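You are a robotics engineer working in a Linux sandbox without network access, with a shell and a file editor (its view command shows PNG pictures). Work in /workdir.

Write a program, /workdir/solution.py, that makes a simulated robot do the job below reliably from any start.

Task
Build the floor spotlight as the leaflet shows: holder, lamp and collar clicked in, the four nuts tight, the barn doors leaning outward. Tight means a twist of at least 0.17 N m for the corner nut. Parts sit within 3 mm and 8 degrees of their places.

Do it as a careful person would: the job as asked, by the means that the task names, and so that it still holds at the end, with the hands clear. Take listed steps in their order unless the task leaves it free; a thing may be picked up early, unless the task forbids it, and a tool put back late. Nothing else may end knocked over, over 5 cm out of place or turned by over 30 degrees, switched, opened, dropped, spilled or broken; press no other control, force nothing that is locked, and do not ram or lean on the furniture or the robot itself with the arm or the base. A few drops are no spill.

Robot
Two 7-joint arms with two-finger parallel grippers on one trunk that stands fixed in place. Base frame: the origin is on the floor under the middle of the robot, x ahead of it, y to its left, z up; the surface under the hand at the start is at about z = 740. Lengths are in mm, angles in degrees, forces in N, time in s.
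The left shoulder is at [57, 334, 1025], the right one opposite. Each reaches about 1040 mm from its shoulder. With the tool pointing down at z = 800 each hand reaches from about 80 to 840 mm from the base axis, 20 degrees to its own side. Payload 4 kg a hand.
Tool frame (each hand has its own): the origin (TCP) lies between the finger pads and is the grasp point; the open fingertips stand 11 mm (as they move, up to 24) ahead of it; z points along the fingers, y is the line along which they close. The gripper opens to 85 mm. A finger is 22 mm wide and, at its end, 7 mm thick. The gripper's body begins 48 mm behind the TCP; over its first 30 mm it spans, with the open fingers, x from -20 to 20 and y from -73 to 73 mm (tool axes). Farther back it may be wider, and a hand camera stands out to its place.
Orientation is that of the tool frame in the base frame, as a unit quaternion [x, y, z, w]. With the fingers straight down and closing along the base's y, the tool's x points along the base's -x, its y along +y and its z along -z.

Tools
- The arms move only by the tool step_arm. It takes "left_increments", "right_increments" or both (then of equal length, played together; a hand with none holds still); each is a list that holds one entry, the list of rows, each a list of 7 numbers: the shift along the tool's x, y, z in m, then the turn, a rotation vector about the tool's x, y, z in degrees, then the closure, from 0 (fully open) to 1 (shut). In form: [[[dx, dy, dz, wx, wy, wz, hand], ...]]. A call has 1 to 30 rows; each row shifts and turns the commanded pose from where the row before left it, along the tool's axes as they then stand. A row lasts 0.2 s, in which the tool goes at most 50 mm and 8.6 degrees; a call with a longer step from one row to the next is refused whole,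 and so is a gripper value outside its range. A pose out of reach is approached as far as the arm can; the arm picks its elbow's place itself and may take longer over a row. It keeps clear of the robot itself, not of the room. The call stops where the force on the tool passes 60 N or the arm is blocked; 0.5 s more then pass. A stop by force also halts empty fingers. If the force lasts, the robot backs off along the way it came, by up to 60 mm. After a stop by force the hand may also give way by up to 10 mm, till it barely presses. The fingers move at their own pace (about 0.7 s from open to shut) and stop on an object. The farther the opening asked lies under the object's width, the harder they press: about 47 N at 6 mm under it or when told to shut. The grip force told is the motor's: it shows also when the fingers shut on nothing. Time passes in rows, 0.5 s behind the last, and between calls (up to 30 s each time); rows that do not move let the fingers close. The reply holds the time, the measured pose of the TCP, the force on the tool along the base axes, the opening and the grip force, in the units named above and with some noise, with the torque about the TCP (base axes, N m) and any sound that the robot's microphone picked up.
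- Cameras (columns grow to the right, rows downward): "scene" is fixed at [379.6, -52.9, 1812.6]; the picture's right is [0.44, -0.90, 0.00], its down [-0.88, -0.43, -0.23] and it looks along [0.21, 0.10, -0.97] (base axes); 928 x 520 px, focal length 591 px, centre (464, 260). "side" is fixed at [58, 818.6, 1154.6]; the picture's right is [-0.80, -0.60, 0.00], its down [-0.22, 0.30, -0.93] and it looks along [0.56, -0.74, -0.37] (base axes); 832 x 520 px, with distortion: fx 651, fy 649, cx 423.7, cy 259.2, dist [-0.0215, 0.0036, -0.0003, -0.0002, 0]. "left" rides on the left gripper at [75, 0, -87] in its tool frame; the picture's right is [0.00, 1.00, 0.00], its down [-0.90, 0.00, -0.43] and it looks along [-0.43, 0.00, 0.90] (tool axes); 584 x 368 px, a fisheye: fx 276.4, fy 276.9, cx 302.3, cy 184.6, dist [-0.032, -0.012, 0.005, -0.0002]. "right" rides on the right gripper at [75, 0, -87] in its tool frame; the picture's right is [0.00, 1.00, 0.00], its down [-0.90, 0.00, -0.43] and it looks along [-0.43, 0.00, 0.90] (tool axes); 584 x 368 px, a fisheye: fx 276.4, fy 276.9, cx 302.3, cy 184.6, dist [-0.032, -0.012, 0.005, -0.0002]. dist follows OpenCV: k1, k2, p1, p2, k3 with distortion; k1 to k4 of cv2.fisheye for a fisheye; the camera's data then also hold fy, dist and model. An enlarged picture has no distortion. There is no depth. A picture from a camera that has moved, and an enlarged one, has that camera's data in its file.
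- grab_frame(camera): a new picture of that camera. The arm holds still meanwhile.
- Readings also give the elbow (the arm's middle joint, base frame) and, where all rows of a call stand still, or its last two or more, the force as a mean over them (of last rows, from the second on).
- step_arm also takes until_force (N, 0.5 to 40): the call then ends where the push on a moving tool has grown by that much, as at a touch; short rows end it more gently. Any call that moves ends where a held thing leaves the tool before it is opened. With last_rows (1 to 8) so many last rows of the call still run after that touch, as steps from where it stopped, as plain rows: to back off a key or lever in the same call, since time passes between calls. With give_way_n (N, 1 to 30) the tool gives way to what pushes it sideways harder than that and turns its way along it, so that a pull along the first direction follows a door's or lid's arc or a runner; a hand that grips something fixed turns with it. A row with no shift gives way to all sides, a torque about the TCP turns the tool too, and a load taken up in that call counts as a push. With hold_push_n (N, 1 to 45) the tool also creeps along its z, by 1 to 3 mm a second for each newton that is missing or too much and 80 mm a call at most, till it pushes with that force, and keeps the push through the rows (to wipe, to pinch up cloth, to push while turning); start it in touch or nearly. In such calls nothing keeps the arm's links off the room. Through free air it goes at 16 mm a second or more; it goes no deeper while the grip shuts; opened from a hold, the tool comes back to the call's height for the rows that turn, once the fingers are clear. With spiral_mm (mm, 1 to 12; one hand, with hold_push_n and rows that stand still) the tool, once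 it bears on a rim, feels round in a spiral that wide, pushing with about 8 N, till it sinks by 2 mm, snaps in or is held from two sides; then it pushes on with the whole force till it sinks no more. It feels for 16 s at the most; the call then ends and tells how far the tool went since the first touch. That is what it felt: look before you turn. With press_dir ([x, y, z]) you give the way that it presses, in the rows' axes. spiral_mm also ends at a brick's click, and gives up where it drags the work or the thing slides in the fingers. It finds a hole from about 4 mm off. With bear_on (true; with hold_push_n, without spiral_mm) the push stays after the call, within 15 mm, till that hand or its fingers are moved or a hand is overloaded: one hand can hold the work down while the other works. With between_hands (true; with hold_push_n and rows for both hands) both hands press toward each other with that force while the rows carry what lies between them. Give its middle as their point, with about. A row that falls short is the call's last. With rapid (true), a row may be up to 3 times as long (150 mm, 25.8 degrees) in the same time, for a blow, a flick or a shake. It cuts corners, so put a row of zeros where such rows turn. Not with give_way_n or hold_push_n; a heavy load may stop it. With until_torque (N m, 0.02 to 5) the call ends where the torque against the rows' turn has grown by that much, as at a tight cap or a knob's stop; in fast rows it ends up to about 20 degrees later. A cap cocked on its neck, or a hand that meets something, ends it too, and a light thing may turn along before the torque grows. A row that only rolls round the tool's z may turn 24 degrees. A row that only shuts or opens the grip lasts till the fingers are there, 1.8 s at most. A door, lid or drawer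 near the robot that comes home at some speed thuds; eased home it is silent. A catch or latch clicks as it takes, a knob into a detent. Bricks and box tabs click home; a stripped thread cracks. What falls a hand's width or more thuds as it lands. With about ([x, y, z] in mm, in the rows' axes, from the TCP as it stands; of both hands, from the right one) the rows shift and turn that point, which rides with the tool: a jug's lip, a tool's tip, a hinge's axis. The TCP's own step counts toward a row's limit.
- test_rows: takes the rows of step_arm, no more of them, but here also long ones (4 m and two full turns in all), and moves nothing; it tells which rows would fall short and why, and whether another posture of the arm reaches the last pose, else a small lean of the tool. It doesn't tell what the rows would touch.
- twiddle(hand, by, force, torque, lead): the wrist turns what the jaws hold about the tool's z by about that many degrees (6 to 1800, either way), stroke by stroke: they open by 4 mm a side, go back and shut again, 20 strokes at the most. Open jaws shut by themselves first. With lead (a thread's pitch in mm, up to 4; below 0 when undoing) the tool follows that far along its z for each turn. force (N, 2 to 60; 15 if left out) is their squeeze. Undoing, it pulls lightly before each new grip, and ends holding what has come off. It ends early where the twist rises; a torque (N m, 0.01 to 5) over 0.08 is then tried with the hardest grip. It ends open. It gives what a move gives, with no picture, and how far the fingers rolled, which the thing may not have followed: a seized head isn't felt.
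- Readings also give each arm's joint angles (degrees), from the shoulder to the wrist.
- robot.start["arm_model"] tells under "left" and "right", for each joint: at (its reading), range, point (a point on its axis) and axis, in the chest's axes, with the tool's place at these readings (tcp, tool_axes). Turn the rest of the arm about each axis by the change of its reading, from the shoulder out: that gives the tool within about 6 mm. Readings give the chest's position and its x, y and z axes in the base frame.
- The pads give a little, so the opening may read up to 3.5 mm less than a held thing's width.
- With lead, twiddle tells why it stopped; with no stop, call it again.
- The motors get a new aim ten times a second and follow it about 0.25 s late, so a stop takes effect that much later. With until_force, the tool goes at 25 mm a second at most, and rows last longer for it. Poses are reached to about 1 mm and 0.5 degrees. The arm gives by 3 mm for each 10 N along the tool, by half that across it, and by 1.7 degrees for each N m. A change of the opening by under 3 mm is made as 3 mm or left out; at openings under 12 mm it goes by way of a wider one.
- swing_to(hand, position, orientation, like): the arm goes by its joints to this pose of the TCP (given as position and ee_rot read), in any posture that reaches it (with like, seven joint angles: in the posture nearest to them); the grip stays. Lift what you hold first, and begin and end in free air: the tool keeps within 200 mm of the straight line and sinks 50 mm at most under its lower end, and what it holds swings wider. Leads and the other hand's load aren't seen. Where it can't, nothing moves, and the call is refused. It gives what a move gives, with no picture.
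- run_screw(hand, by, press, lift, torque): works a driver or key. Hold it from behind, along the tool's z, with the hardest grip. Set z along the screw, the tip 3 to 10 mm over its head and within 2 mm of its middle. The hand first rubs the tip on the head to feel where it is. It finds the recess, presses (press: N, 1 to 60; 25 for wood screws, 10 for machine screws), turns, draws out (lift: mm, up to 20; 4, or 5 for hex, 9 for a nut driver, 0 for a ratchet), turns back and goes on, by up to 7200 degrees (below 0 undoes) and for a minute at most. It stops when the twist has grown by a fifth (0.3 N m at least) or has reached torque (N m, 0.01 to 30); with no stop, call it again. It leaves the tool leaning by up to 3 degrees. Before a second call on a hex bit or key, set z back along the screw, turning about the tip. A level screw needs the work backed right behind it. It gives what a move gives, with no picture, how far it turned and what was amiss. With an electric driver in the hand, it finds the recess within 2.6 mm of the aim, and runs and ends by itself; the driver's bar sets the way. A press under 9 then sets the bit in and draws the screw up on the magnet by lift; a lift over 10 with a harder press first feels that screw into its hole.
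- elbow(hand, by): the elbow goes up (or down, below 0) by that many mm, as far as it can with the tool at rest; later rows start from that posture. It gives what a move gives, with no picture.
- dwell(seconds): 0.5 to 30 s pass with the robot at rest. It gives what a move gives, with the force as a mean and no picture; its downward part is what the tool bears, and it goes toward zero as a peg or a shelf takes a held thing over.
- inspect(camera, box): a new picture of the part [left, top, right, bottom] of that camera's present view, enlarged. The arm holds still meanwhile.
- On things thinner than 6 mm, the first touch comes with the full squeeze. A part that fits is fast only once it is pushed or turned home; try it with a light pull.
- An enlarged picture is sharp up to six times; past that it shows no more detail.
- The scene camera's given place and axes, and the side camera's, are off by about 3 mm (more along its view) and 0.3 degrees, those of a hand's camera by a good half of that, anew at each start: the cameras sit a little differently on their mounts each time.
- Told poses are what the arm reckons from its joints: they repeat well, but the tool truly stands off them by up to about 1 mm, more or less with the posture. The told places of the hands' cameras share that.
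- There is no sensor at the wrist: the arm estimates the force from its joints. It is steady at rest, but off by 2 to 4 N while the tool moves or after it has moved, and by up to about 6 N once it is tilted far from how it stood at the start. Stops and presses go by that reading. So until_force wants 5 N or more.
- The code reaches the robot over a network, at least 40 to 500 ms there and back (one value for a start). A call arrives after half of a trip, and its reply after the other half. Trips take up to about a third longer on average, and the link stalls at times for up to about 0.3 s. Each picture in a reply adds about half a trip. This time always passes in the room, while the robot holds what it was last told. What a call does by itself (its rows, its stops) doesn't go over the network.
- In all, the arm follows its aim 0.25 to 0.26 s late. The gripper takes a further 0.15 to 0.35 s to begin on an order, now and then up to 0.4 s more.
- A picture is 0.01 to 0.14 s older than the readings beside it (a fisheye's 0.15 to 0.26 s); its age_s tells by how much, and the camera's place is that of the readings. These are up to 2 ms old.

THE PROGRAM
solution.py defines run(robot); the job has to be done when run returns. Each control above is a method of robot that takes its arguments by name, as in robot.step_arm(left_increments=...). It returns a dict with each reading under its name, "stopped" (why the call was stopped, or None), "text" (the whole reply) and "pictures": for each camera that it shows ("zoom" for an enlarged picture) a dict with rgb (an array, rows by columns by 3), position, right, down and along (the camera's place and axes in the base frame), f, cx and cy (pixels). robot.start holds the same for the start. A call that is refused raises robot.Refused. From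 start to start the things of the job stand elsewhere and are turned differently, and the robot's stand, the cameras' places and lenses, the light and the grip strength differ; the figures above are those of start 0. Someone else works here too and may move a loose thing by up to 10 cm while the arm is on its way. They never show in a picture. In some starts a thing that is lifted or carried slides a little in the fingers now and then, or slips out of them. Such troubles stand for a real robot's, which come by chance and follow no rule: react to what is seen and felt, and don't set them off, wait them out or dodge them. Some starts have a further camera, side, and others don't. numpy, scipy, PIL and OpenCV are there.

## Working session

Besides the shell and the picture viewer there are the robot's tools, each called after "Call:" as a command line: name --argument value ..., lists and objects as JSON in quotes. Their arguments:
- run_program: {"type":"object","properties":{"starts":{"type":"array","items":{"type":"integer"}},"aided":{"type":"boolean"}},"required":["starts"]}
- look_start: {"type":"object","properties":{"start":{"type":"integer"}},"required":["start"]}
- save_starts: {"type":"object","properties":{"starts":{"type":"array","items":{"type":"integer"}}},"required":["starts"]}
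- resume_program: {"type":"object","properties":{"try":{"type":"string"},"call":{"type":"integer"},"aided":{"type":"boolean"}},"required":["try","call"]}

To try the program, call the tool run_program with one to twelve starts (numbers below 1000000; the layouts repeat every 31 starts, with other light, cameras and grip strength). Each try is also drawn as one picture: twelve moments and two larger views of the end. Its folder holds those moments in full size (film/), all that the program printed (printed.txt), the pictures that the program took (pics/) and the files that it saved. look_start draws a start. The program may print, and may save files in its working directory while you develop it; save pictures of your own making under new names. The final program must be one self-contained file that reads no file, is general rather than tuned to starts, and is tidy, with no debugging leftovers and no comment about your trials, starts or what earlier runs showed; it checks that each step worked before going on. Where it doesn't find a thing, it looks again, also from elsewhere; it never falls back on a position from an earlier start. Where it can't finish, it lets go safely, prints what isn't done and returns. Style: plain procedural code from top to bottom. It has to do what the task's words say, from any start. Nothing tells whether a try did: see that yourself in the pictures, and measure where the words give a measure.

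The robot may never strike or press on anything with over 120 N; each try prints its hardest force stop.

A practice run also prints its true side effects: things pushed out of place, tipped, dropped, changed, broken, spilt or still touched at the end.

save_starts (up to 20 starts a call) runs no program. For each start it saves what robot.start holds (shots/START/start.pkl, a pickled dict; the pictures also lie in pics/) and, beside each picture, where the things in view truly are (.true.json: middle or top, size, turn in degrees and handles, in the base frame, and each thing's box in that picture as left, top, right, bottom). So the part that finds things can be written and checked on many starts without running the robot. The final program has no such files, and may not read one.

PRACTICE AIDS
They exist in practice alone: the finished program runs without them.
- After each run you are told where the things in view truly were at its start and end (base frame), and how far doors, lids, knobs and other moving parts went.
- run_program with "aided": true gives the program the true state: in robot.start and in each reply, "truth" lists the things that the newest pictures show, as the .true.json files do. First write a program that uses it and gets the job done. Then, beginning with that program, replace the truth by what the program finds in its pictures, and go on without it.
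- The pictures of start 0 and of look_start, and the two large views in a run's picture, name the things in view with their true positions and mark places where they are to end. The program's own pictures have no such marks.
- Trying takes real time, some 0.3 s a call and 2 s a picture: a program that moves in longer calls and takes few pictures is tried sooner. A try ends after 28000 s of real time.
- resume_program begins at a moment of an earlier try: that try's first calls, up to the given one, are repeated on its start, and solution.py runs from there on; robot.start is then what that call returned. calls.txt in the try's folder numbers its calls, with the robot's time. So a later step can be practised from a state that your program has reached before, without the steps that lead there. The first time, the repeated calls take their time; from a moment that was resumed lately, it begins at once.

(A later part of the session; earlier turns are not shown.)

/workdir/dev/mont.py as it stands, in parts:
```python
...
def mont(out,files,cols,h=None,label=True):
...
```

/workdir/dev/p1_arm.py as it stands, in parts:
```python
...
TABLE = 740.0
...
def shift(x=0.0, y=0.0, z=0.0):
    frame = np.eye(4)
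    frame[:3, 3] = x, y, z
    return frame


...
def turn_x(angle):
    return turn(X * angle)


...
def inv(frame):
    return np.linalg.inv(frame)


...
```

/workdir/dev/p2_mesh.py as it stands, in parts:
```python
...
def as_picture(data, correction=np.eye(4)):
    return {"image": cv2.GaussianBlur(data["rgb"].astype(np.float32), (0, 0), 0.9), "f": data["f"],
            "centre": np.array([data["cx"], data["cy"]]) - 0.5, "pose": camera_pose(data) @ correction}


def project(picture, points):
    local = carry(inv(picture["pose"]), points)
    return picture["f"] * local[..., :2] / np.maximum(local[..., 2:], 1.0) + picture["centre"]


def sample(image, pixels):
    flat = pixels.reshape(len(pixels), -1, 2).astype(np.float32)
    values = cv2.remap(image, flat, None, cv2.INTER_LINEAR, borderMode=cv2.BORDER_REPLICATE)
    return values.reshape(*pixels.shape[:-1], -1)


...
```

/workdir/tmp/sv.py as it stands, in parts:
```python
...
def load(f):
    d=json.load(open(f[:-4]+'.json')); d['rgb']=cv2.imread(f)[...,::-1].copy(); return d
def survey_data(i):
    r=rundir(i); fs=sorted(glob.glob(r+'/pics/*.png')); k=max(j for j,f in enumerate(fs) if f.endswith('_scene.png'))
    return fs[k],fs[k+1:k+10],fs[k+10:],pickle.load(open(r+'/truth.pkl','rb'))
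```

```bash
cd /workdir && cat tmp/v1.py tmp/sv.py tmp/tr.py dev/e6.py dev/e3.py dev/mont.py
```

```text
for f in ('p1_arm','p2_mesh','p3_parts','dbg'): exec(open(f'/workdir/dev/{f}.py').read())
import sys; sys.path[:0]=['/workdir/tmp','/workdir/dev']
from sv import *; from mont import mont
def plan_view(pictures,low,high,grain):
    eye=pictures[0]['pose'][:3,3]; size=(np.subtract(high,low)/grain).astype(int)
    view={'pose':shift(*eye)@turn_x(180),'f':(eye[2]-TABLE)/grain,'centre':np.array([eye[0]-low[0],high[1]-eye[1]])/grain,'image':np.zeros((size[1],size[0],3),np.float32)}
    onto=np.array([[grain,0,low[0]],[0,-grain,high[1]],[0,0,TABLE],[0,0,1]])
    for p in pictures:
        K=np.array([[p['f'],0,p['centre'][0]],[0,p['f'],p['centre'][1]],[0,0,1]])
        cv2.warpPerspective(p['image'],K@inv(p['pose'])[:3]@onto,tuple(size),view['image'],cv2.WARP_INVERSE_MAP|1,cv2.BORDER_TRANSPARENT)
    return view
ims=[]
for i in map(int,sys.argv[1:]):
    s,t,_,tr=survey_data(i); pics=[as_picture(load(f)) for f in t]
    v=plan_view(pics,(0,-750),(1250,1100),1.5); im=v['image']+1
    table=np.median(pics[4]['image'][::4,::4].reshape(-1,3),0)
    bg=np.ones_like(im)*table
    for k in range(3):
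        rel=np.log(im/bg); like=((np.abs(rel.mean(2))<.17)&(np.ptp(rel,axis=2)<.07)).astype(np.float32)[...,None]
        bg=(cv2.blur(im*like,(121,121))+.02*bg)/(cv2.blur(like,(121,121))[...,None]+.02)
    rel=np.log(im/bg); lum=rel.mean(2); warm=rel[...,0]-rel[...,2]; red=rel[...,0]-rel[...,1]
    o=np.clip(np.exp(rel)*140,0,255).astype(np.uint8)[...,::-1]
    f=lambda a,s:np.clip(128+a*s,0,255).astype(np.uint8)
    row=[o,np.dstack([like[...,0]*255]*3).astype(np.uint8),np.dstack([f(warm,500)]*3)]
    ims+=[np.rot90(a)[100:720,130:1130].copy() for a in row]; print(table)
mont('/workdir/tmp/m.png',ims,3,400)
import glob,json,cv2,pickle,numpy as np
def rundir(i): return glob.glob(f'/workdir/runs/01[012]_start{i}')[0]
def load(f):
    d=json.load(open(f[:-4]+'.json')); d['rgb']=cv2.imread(f)[...,::-1].copy(); return d
def survey_data(i):
    r=rundir(i); fs=sorted(glob.glob(r+'/pics/*.png')); k=max(j for j,f in enumerate(fs) if f.endswith('_scene.png'))
    return fs[k],fs[k+1:k+10],fs[k+10:],pickle.load(open(r+'/truth.pkl','rb'))
import json,glob,pickle,numpy as np
def truth(i):
    d={}
    for f in glob.glob(f'/workdir/shots/{i}/pics/*.true.json'):
        for t in json.load(open(f))['things']:
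            d[(t['name'],tuple(t['centre']))]=t
    return list(d.values())
def start(i): return pickle.load(open(f'/workdir/shots/{i}/start.pkl','rb'))
src=open('/workdir/dev/e3.py').read(); exec(src[:src.index('def run')])
def run(robot):
    boot(robot)
    out=[]
    for h in HANDS:
        for w in (85,45):
            set_grip(h,w); call('dwell',seconds=.5)
            out.append(dict(hand=h,pic=zoom(h,tool(h)[:3,3],60 if w>50 else 42),pose=tool(h),w=reading(h,'grip_width')))
    pickle.dump(out,open('fingers.pkl','wb'))
    for h in HANDS:
        P=shift(197,SIDE[h]*706,960)@turn_z(180+SIDE[h]*70)@DOWN
        r=follow(h,arc(h,tool(h),P)); r=call('elbow',hand=h,by=200); print(err(h,P)[:3],reading(h,'joint angles')[2])
    r=call('grab_frame',camera='scene'); tr=r['truth']; c=r['pictures']['scene']
    pickle.dump(tr,open('truth.pkl','wb'))
    H,W=c['rgb'].shape[:2]
    for i in range(3):
        for j in range(3):
            call('inspect',camera='scene',box=[W*j/3,H*i/3,W*(j+1)/3,H*(i+1)/3])
    for t in tr:
        if t['name'] in ('barn door leaf','lens mount','lamp capsule') and t['tilt'] not in (0,114,90):
            d=np.array(t['centre'])-c['position']; u=c['cx']+c['f']*(d@c['right'])/(d@c['along']); v=c['cy']+c['f']*(d@c['down'])/(d@c['along'])
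            u=np.clip(u,78,W-78); v=np.clip(v,44,H-44)
            call('inspect',camera='scene',box=[float(x) for x in (u-77.3,v-43.3,u+77.3,v+43.3)])
CAM=shift(75,0,-87)@turn_y(-25.47)@turn_z(90)
def zoom(h,P,half):
    c=state['robot'].start['pictures'][h]; d=carry(inv(tool(h)@CAM),P); r=np.hypot(d[0],d[1]); t=np.arctan2(r,d[2]); k=c['dist']
    td=t*(1+k[0]*t**2+k[1]*t**4+k[2]*t**6); u=np.array([c['cx'],c['cy']])+c['f']*td*d[:2]/max(r,1e-9); s=c['f']*half/norm(d)
    return call('inspect',camera=h,box=[float(max(0,u[0]-s)),float(max(0,u[1]-s)),float(min(584,u[0]+s)),float(min(368,u[1]+s))])['pictures']['zoom']
def look_pose(P,dist,yaw,off):
    T=turn_z(yaw)@turn_y(25.47-off)@DOWN
    return placed(T@CAM,np.array(P)-(T@CAM)[:3,2]*dist)@inv(CAM)
def go(h,T):
    t0=time.time();T0=state['readings']['time']
    a=state['aim'][h]; 
    if a[2,3]<960: line(h,placed(a,[a[0,3],a[1,3],960]))
    U=placed(T,[T[0,3],T[1,3],max(T[2,3],960)])
    if posture(h,U) is None: return False
    w=way(h,state['aim'][h],U)
    if w is None: print('swing'); swing(h,U)
    else: r=follow(h,w); print(len(w),r['stopped'],end=' ')
    if U[2,3]>T[2,3]: line(h,T)
    print(err(h,T),(reading(h,'joint angles')-posture(h,T)).round(),round(state['readings']['time']-T0,1),round(time.time()-t0,1))
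    return True
def run(robot):
    boot(robot); out=[]; print(time.ctime())
    tr={t['name']:np.array(t['centre']) for t in robot.start['truth']}
    ch=tr['spotlight chassis']
    def safe(T):
        H=carry(T,[[x,y,15] for x in (-12,12) for y in (-55,55)]+[[x,y,-48] for x in (-25,25) for y in (-75,75)]+[[95,y,-80] for y in (-20,20)])
        near=norm(H[:,:2]-ch[:2])<170; pan=norm(H[:,:2]-tr['plain panel'][:2])<190
        return (H[:,2]>np.where(near,890,np.where(pan,845,800))).all() and H[:,0].max()<840
    def shots(h,name,C,half,n,dist=200):
        C=np.array(C,float); c=[]
        for off in (12,30,45,58):
            for yaw in range(-180,180,20):
                T=look_pose(C,dist,yaw,off)
                if safe(T) and posture(h,T) is not None and posture(h,placed(T,[T[0,3],T[1,3],max(T[2,3],960)])) is not None: c.append((yaw,off,T,(T@CAM)[:3,2]))
        if not c: print(name,'none'); return
        sel=[c[0]]
        while len(sel)<min(n,len(c)): sel.append(max(c,key=lambda a:min(norm(a[3]-b[3]) for b in sel)))
        sel.sort(key=lambda a:posture(h,a[2])[6])
        for yaw,off,T,_ in sel:
            print(name,yaw,off,end=' ')
            go(h,T); out.append(dict(name=name,hand=h,pic=zoom(h,C,half),pose=tool(h),yaw=yaw,off=off))
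    park=lambda h: go(h,shift(230,SIDE[h]*480,1080)@turn_z(-SIDE[h]*45)@DOWN)
    if abs(ch[0]-568)<2:
        park('left')
        shots('right','mount',tr['lens mount'],85,4,240)
        shots('right','lens',tr['stepped lens'],40,4)
        shots('right','filter',tr['amber filter'],50,4)
        park('right')
        shots('left','lamp',tr['lamp capsule'],32,4)
        shots('left','ring',tr['spill ring'],40,3)
        park('left')
    else:
        h='left'; rng=np.random.default_rng(0)
        for k in range(6):
            T=shift(*rng.uniform([400,100,950],[620,400,1000]))@turn_z(rng.uniform(60,300))@DOWN
            go(h,T)
            for j in range(4):
                e=T@inv(tool(h)); a=state['aim'][h]
                line(h,placed(e@a,a[:3,3]+T[:3,3]-tool(h)[:3,3])); print('   corr',err(h,T),err(h,state['aim'][h]))
            for j in range(3):
                d=T[:3,3]-tool(h)[:3,3]
                T=shift(z=-8)@T; line(h,shift(*d)@shift(z=-8)@state['aim'][h],4); print('   down',err(h,T),err(h,state['aim'][h]))
        park('left');park('right')
        for y in (-250,-150): pass
    call('grab_frame',camera='scene')
    pickle.dump(out,open('geo.pkl','wb')); print(time.ctime())
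import cv2,sys,numpy as np,os
def mont(out,files,cols,h=None,label=True):
    ims=[cv2.imread(f) if isinstance(f,str) else f for f in files]
    if h: ims=[cv2.resize(i,(int(i.shape[1]*h/i.shape[0]),h),interpolation=cv2.INTER_AREA) for i in ims]
    H=max(i.shape[0] for i in ims);W=max(i.shape[1] for i in ims)
    rows=-(-len(ims)//cols); M=np.zeros((rows*H,cols*W,3),np.uint8)
    for k,i in enumerate(ims):
        y,x=k//cols*H,k%cols*W; M[y:y+i.shape[0],x:x+i.shape[1]]=i
        if label and isinstance(files[k],str): cv2.putText(M,os.path.basename(files[k])[:-4],(x+3,y+14),0,.45,(0,255,255),1)
    cv2.imwrite(out,M)
if __name__=='__main__':
    mont('/workdir/tmp/m.png',sys.argv[3:],int(sys.argv[1]),int(sys.argv[2]) or None)
```

View /workdir/start0/pics/000_scene.png

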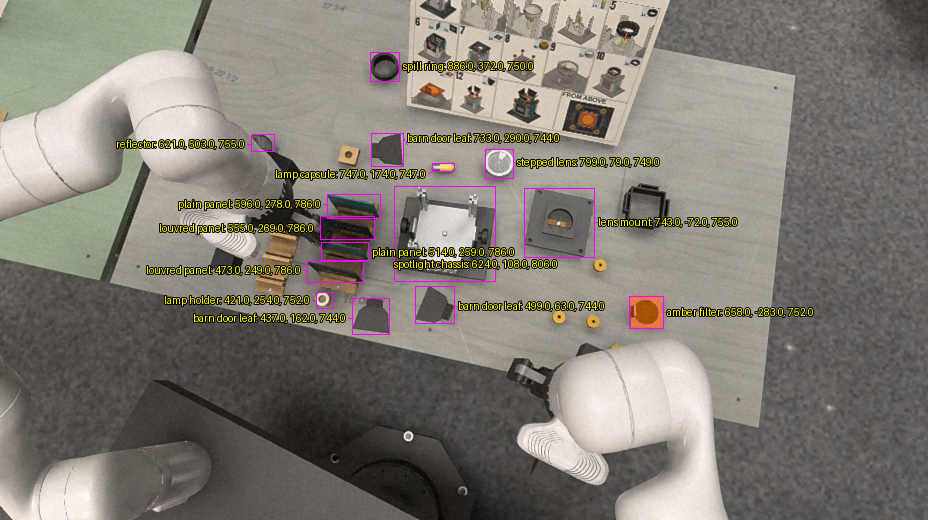

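```bash
cd /workdir && python3 -c "
import sys; sys.path[:0]=['tmp']
from sv import *
s,t,z,tr=survey_data(2)
print(s,t,z)
for x in tr: print(x)
print(json.load(open(s[:-4]+'.json')))
print(json.load(open(t[4][:-4]+'.json')))
"; python3 dev/mont.py 3 346 $(ls runs/010_start2/pics/*zoom* | head -9); nproc; free -m
```

```text
/workdir/runs/010_start2/pics/007_scene.png ['/workdir/runs/010_start2/pics/008_zoom.png', '/workdir/runs/010_start2/pics/009_zoom.png', '/workdir/runs/010_start2/pics/010_zoom.png', '/workdir/runs/010_start2/pics/011_zoom.png', '/workdir/runs/010_start2/pics/012_zoom.png', '/workdir/runs/010_start2/pics/013_zoom.png', '/workdir/runs/010_start2/pics/014_zoom.png', '/workdir/runs/010_start2/pics/015_zoom.png', '/workdir/runs/010_start2/pics/016_zoom.png'] ['/workdir/runs/010_start2/pics/017_zoom.png', '/workdir/runs/010_start2/pics/018_zoom.png']
{'name': 'spotlight chassis', 'centre': [626.0, 67.0, 806.0], 'size': [170.0, 140.0, 132.0], 'yaw': 0.0, 'tilt': 0, 'foot_top_z': [740.0, 872.0]}
{'name': 'reflector', 'centre': [739.0, 401.0, 755.0], 'size': [56.0, 56.0, 30.0], 'yaw': 107.0, 'tilt': 0, 'foot_top_z': [740.0, 770.0]}
{'name': 'spill ring', 'centre': [817.0, 491.0, 750.0], 'size': [56.0, 56.0, 20.0], 'yaw': -177.0, 'tilt': 0, 'foot_top_z': [740.0, 760.0]}
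{'name': 'louvred panel', 'centre': [499.0, 295.0, 786.0], 'size': [85.0, 3.0, 79.0], 'yaw': -97.0, 'tilt': 0, 'foot_top_z': [746.0, 825.0]}
{'name': 'plain panel', 'centre': [541.0, 290.0, 786.0], 'size': [85.0, 3.0, 79.0], 'yaw': -97.0, 'tilt': 0, 'foot_top_z': [746.0, 825.0]}
{'name': 'louvred panel', 'centre': [582.0, 284.0, 786.0], 'size': [85.0, 3.0, 79.0], 'yaw': -97.0, 'tilt': 0, 'foot_top_z': [746.0, 825.0]}
{'name': 'plain panel', 'centre': [624.0, 279.0, 786.0], 'size': [85.0, 3.0, 79.0], 'yaw': -97.0, 'tilt': 0, 'foot_top_z': [746.0, 825.0]}
{'name': 'lens mount', 'centre': [608.0, -119.0, 755.0], 'size': [112.0, 112.0, 14.0], 'yaw': -115.0, 'tilt': 0, 'foot_top_z': [748.0, 762.0]}
{'name': 'stepped lens', 'centre': [428.0, 17.0, 749.0], 'size': [54.0, 54.0, 19.0], 'yaw': -172.0, 'tilt': 0, 'foot_top_z': [740.0, 759.0]}
{'name': 'amber filter', 'centre': [419.0, -217.0, 752.0], 'size': [58.0, 58.0, 24.0], 'yaw': 166.0, 'tilt': 0, 'foot_top_z': [740.0, 764.0]}
{'name': 'barn door leaf', 'centre': [649.0, 443.0, 747.0], 'size': [68.0, 20.0, 56.0], 'yaw': 43.0, 'tilt': 109, 'foot_top_z': [724.0, 770.0]}
{'name': 'barn door leaf', 'centre': [536.0, 480.0, 742.0], 'size': [68.0, 20.0, 56.0], 'yaw': -72.0, 'tilt': 73, 'foot_top_z': [724.0, 759.0]}
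{'name': 'barn door leaf', 'centre': [754.0, 246.0, 744.0], 'size': [68.0, 20.0, 56.0], 'yaw': 57.0, 'tilt': 114, 'foot_top_z': [724.0, 765.0]}
{'name': 'barn door leaf', 'centre': [581.0, 558.0, 744.0], 'size': [68.0, 20.0, 56.0], 'yaw': 166.0, 'tilt': 114, 'foot_top_z': [724.0, 765.0]}
{'name': 'lamp holder', 'centre': [648.0, 370.0, 752.0], 'size': [24.0, 24.0, 24.0], 'yaw': 0.0, 'tilt': 0, 'foot_top_z': [740.0, 764.0]}
{'name': 'lamp capsule', 'centre': [683.0, 583.0, 747.0], 'size': [15.0, 15.0, 43.0], 'yaw': 84.0, 'tilt': 90, 'foot_top_z': [739.0, 756.0]}
{'position': [816.6, 259.3, 2217.2], 'right': [-0.5368, 0.8437, 0.0], 'down': [0.8311, 0.5288, -0.1721], 'along': [-0.1452, -0.0924, -0.9851], 'f': 714.3, 'cx': 464.0, 'cy': 260.0, 'age_s': 0.086}
{'position': [816.6, 259.3, 2217.2], 'right': [-0.5368, 0.8437, 0.0], 'down': [0.8311, 0.5288, -0.1721], 'along': [-0.1452, -0.0924, -0.9851], 'f': 2142.2, 'cx': 464.0, 'cy': 260.0, 'age_s': 0.059}
2
               total        used        free      shared  buff/cache   available
Mem:            3984         314        3598          13         292        3669
Swap:              0           0           0Traceback (most recent call last):
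  File "/workdir/dev/mont.py", line 12, in <module>
    mont('/workdir/tmp/m.png',sys.argv[3:],int(sys.argv[1]),int(sys.argv[2]) or None)
    ~~~~^^^^^^^^^^^^^^^^^^^^^^^^^^^^^^^^^^^^^^^^^^^^^^^^^^^^^^^^^^^^^^^^^^^^^^^^^^^^^
  File "/workdir/dev/mont.py", line 4, in mont
    if h: ims=[cv2.resize(i,(int(i.shape[1]*h/i.shape[0]),h),interpolation=cv2.INTER_AREA) for i in ims]
                                 ^^^^^^^
AttributeError: 'NoneType' object has no attribute 'shape'
```

View /workdir/tmp/m.png

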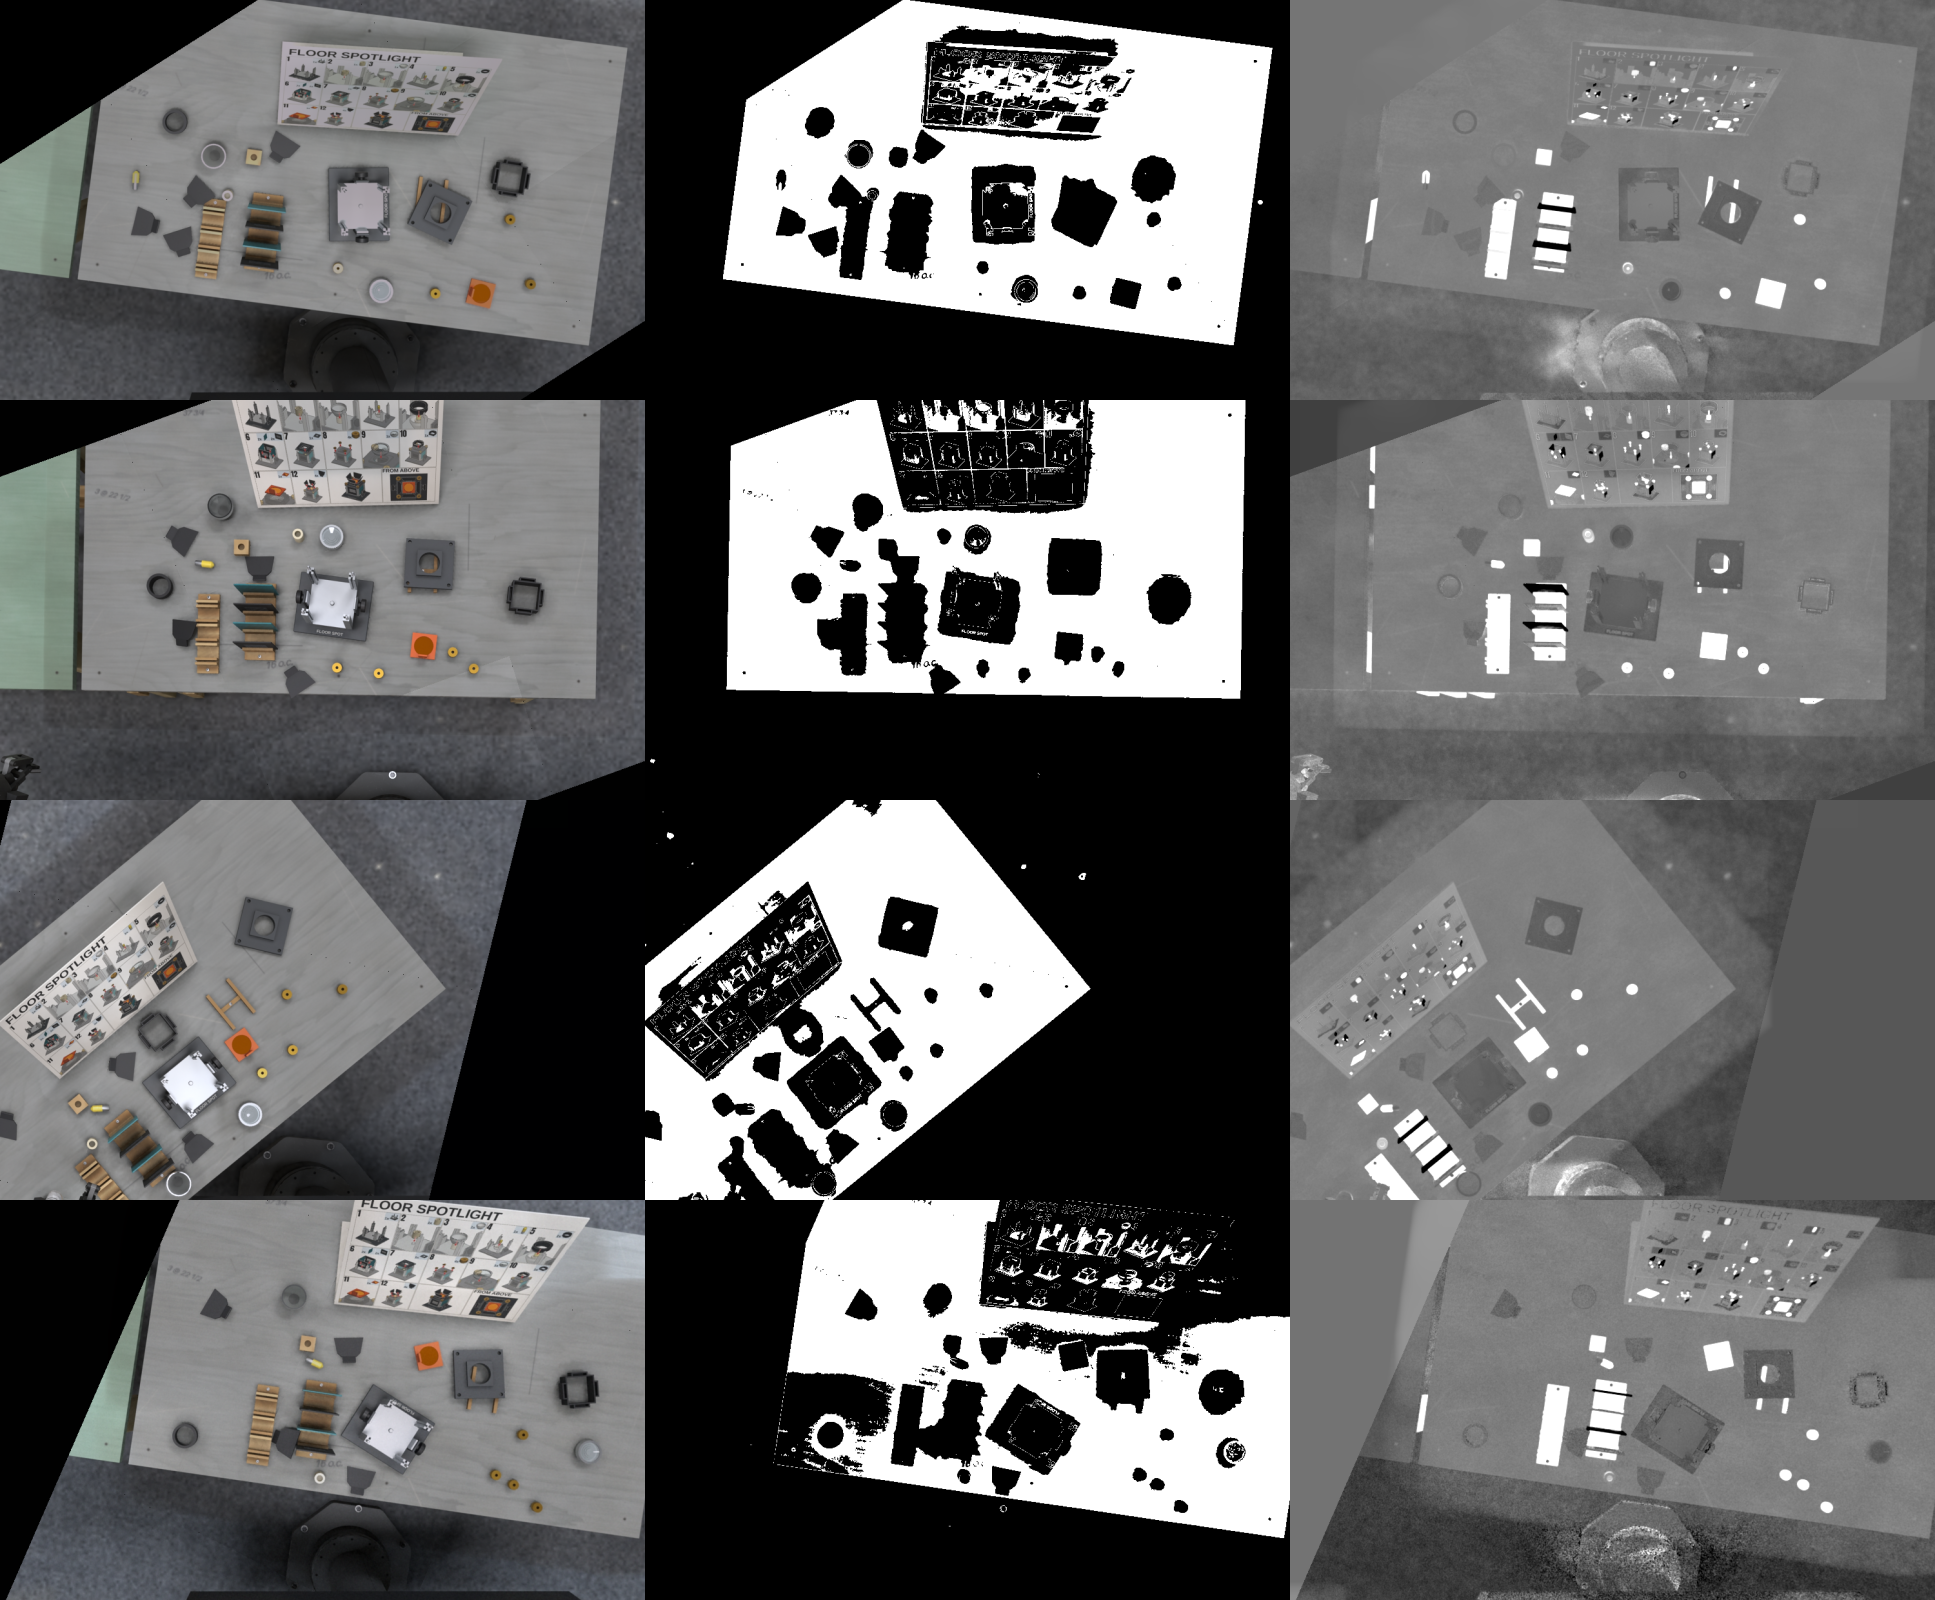

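```bash
cd /workdir && python3 dev/mont.py 3 346 $(ls runs/010_start2/pics/*zoom.png | head -9); cat tmp/m4.py
```

```text
src=open('/workdir/dev/meas.py').read()
exec(src.replace("G0=pickle.load","#"))
G=pickle.load(open('/workdir/runs/009_start0/geo.pkl','rb'))
c=pickle.load(open('/workdir/tmp/c0left.pkl','rb')); CL=shift(*c[:3])@turn(c[3:])
ims=[]
def collar(p):
    f=lathe([(p['i'],0),(p['o'],0),(p['o'],p['h']),(p['i'],p['h']),(p['i'],0)],4)
    o=p['o']
    r=lambda w,a,b,z:np.array([(-w,a,z),(w,a,z),(w,b,z),(-w,b,z)])
    pk=loft([r(p['sw'],p['s0'],p['s1'],p['pz']+2),r(p['pw'],o,p['po'],p['pz']),r(p['pw'],o,p['po'],p['ph']),r(p['sw'],p['s0'],p['s1'],p['ph']),r(p['sw'],p['s0'],p['s1'],p['pz']+2)],False)
    return f+round_about(pk)
P=dict(i=29.5,o=32.5,h=26,sw=16,s0=33,s1=37.5,pz=7,pw=19,po=40,ph=24)
pics=pics_of(G,['collar']); sh=shape_of(collar(P)); best=0
def hit(p,u,z):
    ray=p['pose'][:3,:3]@np.r_[(np.array(u)-p['centre'])/p['f'],1]; return p['pose'][:3,3]+ray*(z-p['pose'][2,3])/ray[2]
k=584/520
for u in ((137,240),(309,353),(168,437),(2,353)): print(hit(pics[0],np.array(u)*k,766))
q=[hit(pics[1],np.array(u)*k,766) for u in ((130,305),(364,316),(328,425),(138,418))]; print(q)
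ce=np.mean(q,0); pose=shift(ce[0],ce[1],740)@turn_z(heading(q[1]-q[0]))
P,pose,sh,C=bundle(collar,P,list(P),pose,pics,play=(3,3,.01,.01,.01,2),camfree=True,widths=(1.2,1,.7,.5,.4,.3,.25))
for p in pics: ims.append(overlay(sh,pose,p,k=2)[330:1100,0:950])
def fingers(p):
    w=p['w']/2; t=p['tip']; r=p['r']; a=p['a']
    out=[(-a,t-p['L']),(a,t-p['L']),(a,t-r),(a-r*.29,t-r*.29),(a-r,t),(-a+r,t),(-a+r*.29,t-r*.29),(-a,t-r)]
    f=moved(turn_x(90),prism(out,w,w+p['t1'])+prism(out,w+p['t1'],w+p['t']))
    return round_about(f,2)
for x in G:
    if x['name']=='fingers':
        p=as_picture(x['pic'],CL); print(inv(x['pose'])@camera_pose(x['pic']) if x['w']>80 else '')
        P=dict(w=max(float(x['w']),.1),tip=np.interp(x['w'],[0,10,30,45,58,72,85],[23.9,24,23.4,21.5,19.1,15.5,10.9]),r=3,a=11,L=37.5,t1=1.25,t=7.5)
        P,pose,sh,C=bundle(fingers,P,['w','tip','L','t1','t','r'],x['pose'],[p],play=(1,1,.01,.01,.01,.01),widths=(1,.7,.5,.4,.3,.25,.2,.15),jit=.01,sp=1.1)
        print(x['w'],(inv(x['pose'])@pose)[:3,3])
        if x['w'] >80 or 39<x['w']<41: ims.append(overlay(sh,pose,p,k=2)[150:920,100:1050])
mont('/workdir/tmp/m.png',ims,2,700)
```

View /workdir/tmp/m.png

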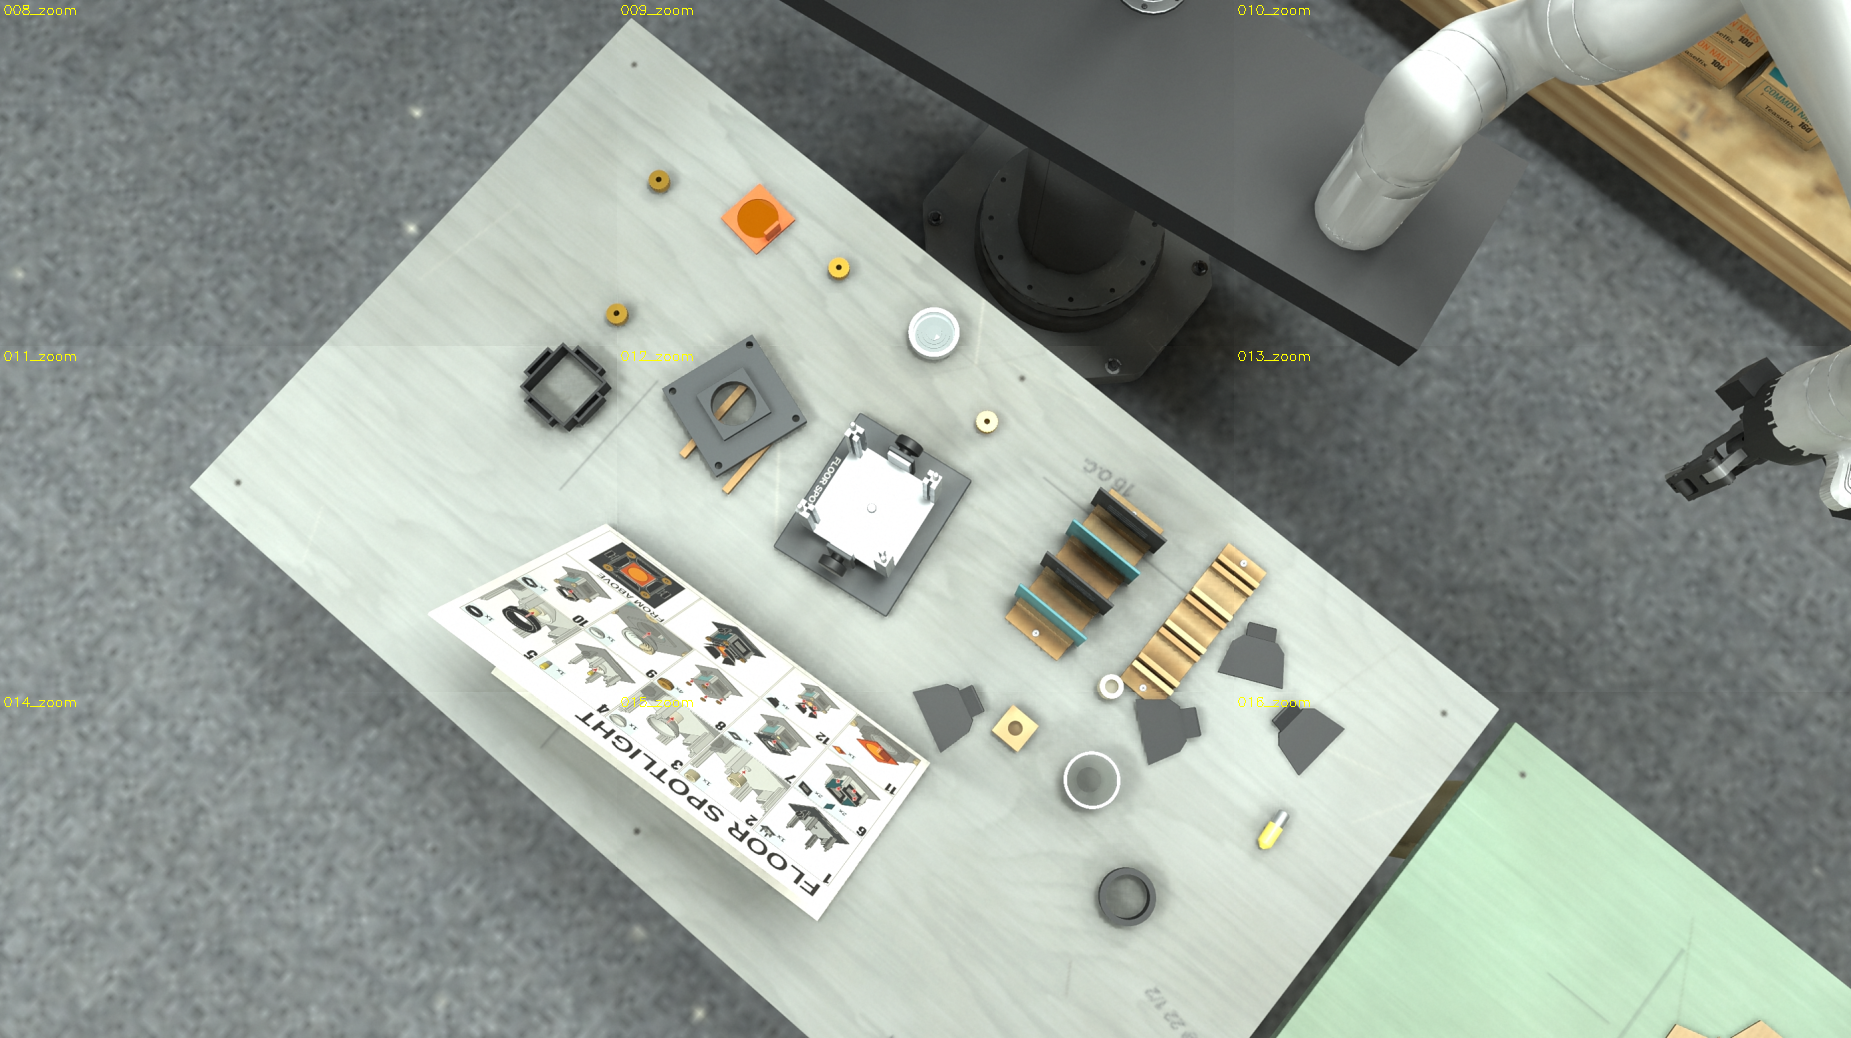

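```bash
cd /workdir && cat > tmp/v2.py <<'E'
for f in ('p1_arm','p2_mesh','p3_parts','dbg'): exec(open(f'/workdir/dev/{f}.py').read())
import sys; sys.path[:0]=['/workdir/tmp','/workdir/dev']
from sv import *; from mont import mont
from scipy import ndimage
def plan_view(pictures,low,high,grain):
    eye=pictures[0]['pose'][:3,3]; size=(np.subtract(high,low)/grain).astype(int)
    view={'pose':shift(*eye)@turn_x(180),'f':(eye[2]-TABLE)/grain,'centre':np.array([eye[0]-low[0],high[1]-eye[1]])/grain,'image':np.zeros((size[1],size[0],3),np.float32)}
    onto=np.array([[grain,0,low[0]],[0,-grain,high[1]],[0,0,TABLE],[0,0,1]])
    for p in pictures:
        K=np.array([[p['f'],0,p['centre'][0]],[0,p['f'],p['centre'][1]],[0,0,1]])
        cv2.warpPerspective(p['image'],K@inv(p['pose'])[:3]@onto,tuple(size),view['image'],cv2.WARP_INVERSE_MAP|1,cv2.BORDER_TRANSPARENT)
    return view
ims=[];S={}
for i in range(31):
    s,t,_,tr=survey_data(i); pics=[as_picture(load(f)) for f in t]
    v=plan_view(pics,(-50,-750),(1250,1150),1.5); im=v['image']+4
    small=im[5::10,5::10]
    bg=cv2.resize(cv2.blur(ndimage.percentile_filter(small,75,size=(23,23,1)),(5,5)),im.shape[1::-1])
    rel=np.log(im/bg); F=np.dstack([rel.mean(2),rel[...,0]-rel[...,2],rel[...,0]-rel[...,1]])
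    like=((np.abs(F[...,0])<.22)&(np.abs(F[...,1:]).max(2)<.08)&(im.sum(2)>20)).astype(np.uint8)
    like=cv2.erode(like,np.ones((3,3)))
    n,lab=cv2.connectedComponents(like)
    a,b=project(v,[[450,500,740],[850,-200,740]]).astype(int)
    k=np.argmax(np.bincount(lab[a[1]:b[1],a[0]:b[0]].ravel())[1:])+1
    hull=cv2.convexHull(cv2.findNonZero((lab==k).astype(np.uint8)))
    o=np.clip(np.exp(rel)*160,0,255).astype(np.uint8)[...,::-1].copy(); cv2.polylines(o,[hull],True,(0,0,255),4)
    ims.append(np.rot90(o).copy())
    for x in tr:
        c=np.array(x['centre']); n=x['name']; A=np.linspace(0,6.28,24)
        circ=lambda r,z:np.c_[c[0]+r*np.cos(A),c[1]+r*np.sin(A),A*0+z]
        P={'reflector':circ(18,765),'spill ring':circ(25,760),'stepped lens':circ(14,757),'amber filter':circ(14,744),'barn door leaf':circ(8,c[2]),'lens mount':circ(42,c[2]+1),'lamp holder':circ(9.5,764),'lamp capsule':circ(2,750)}.get(n)
        if P is not None: S.setdefault(n,[]).append(np.median(sample(F,project(v,P)[None])[0],0))
for n,a in S.items(): print(n,np.percentile(a,[0,10,50,90,100],axis=0).T.round(2).tolist())
mont('/workdir/tmp/m.png',ims,6,215)
E
time python3 tmp/v2.py
```

```text
reflector [[-0.67, -0.57, -0.44, -0.35, -0.24], [-0.05, -0.04, -0.02, -0.01, -0.0], [-0.03, -0.02, -0.01, -0.01, 0.01]]
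spill ring [[-1.48, -1.3, -0.64, -0.4, -0.16], [-0.07, -0.04, -0.01, -0.01, -0.0], [-0.02, -0.01, 0.0, 0.01, 0.01]]
lens mount [[-0.56, -0.53, -0.46, -0.42, -0.37], [-0.07, -0.07, -0.06, -0.05, -0.05], [-0.03, -0.02, -0.02, -0.01, -0.01]]
stepped lens [[-0.04, 0.0, 0.04, 0.1, 0.23], [-0.1, -0.08, -0.07, -0.06, -0.06], [-0.06, -0.04, -0.04, -0.03, -0.02]]
amber filter [[-1.36, -1.32, -1.26, -1.2, 0.44], [-0.02, 3.06, 3.19, 3.34, 3.39], [-0.0, 0.63, 0.64, 0.65, 0.67]]
barn door leaf [[-1.09, -0.83, -0.72, -0.61, 0.17], [-0.09, -0.06, -0.04, -0.03, 0.07], [-0.02, -0.01, 0.0, 0.01, 0.05]]
lamp holder [[-0.25, -0.21, -0.08, 0.3, 0.37], [-0.02, 0.0, 0.05, 0.13, 0.18], [-0.01, -0.0, 0.01, 0.04, 0.06]]
lamp capsule [[-0.53, -0.21, 0.1, 0.22, 0.22], [-0.06, 0.07, 0.57, 0.84, 0.9], [-0.02, -0.0, 0.03, 0.1, 0.12]]
real	0m14.897s
user	0m15.337s
sys	0m0.547s
```

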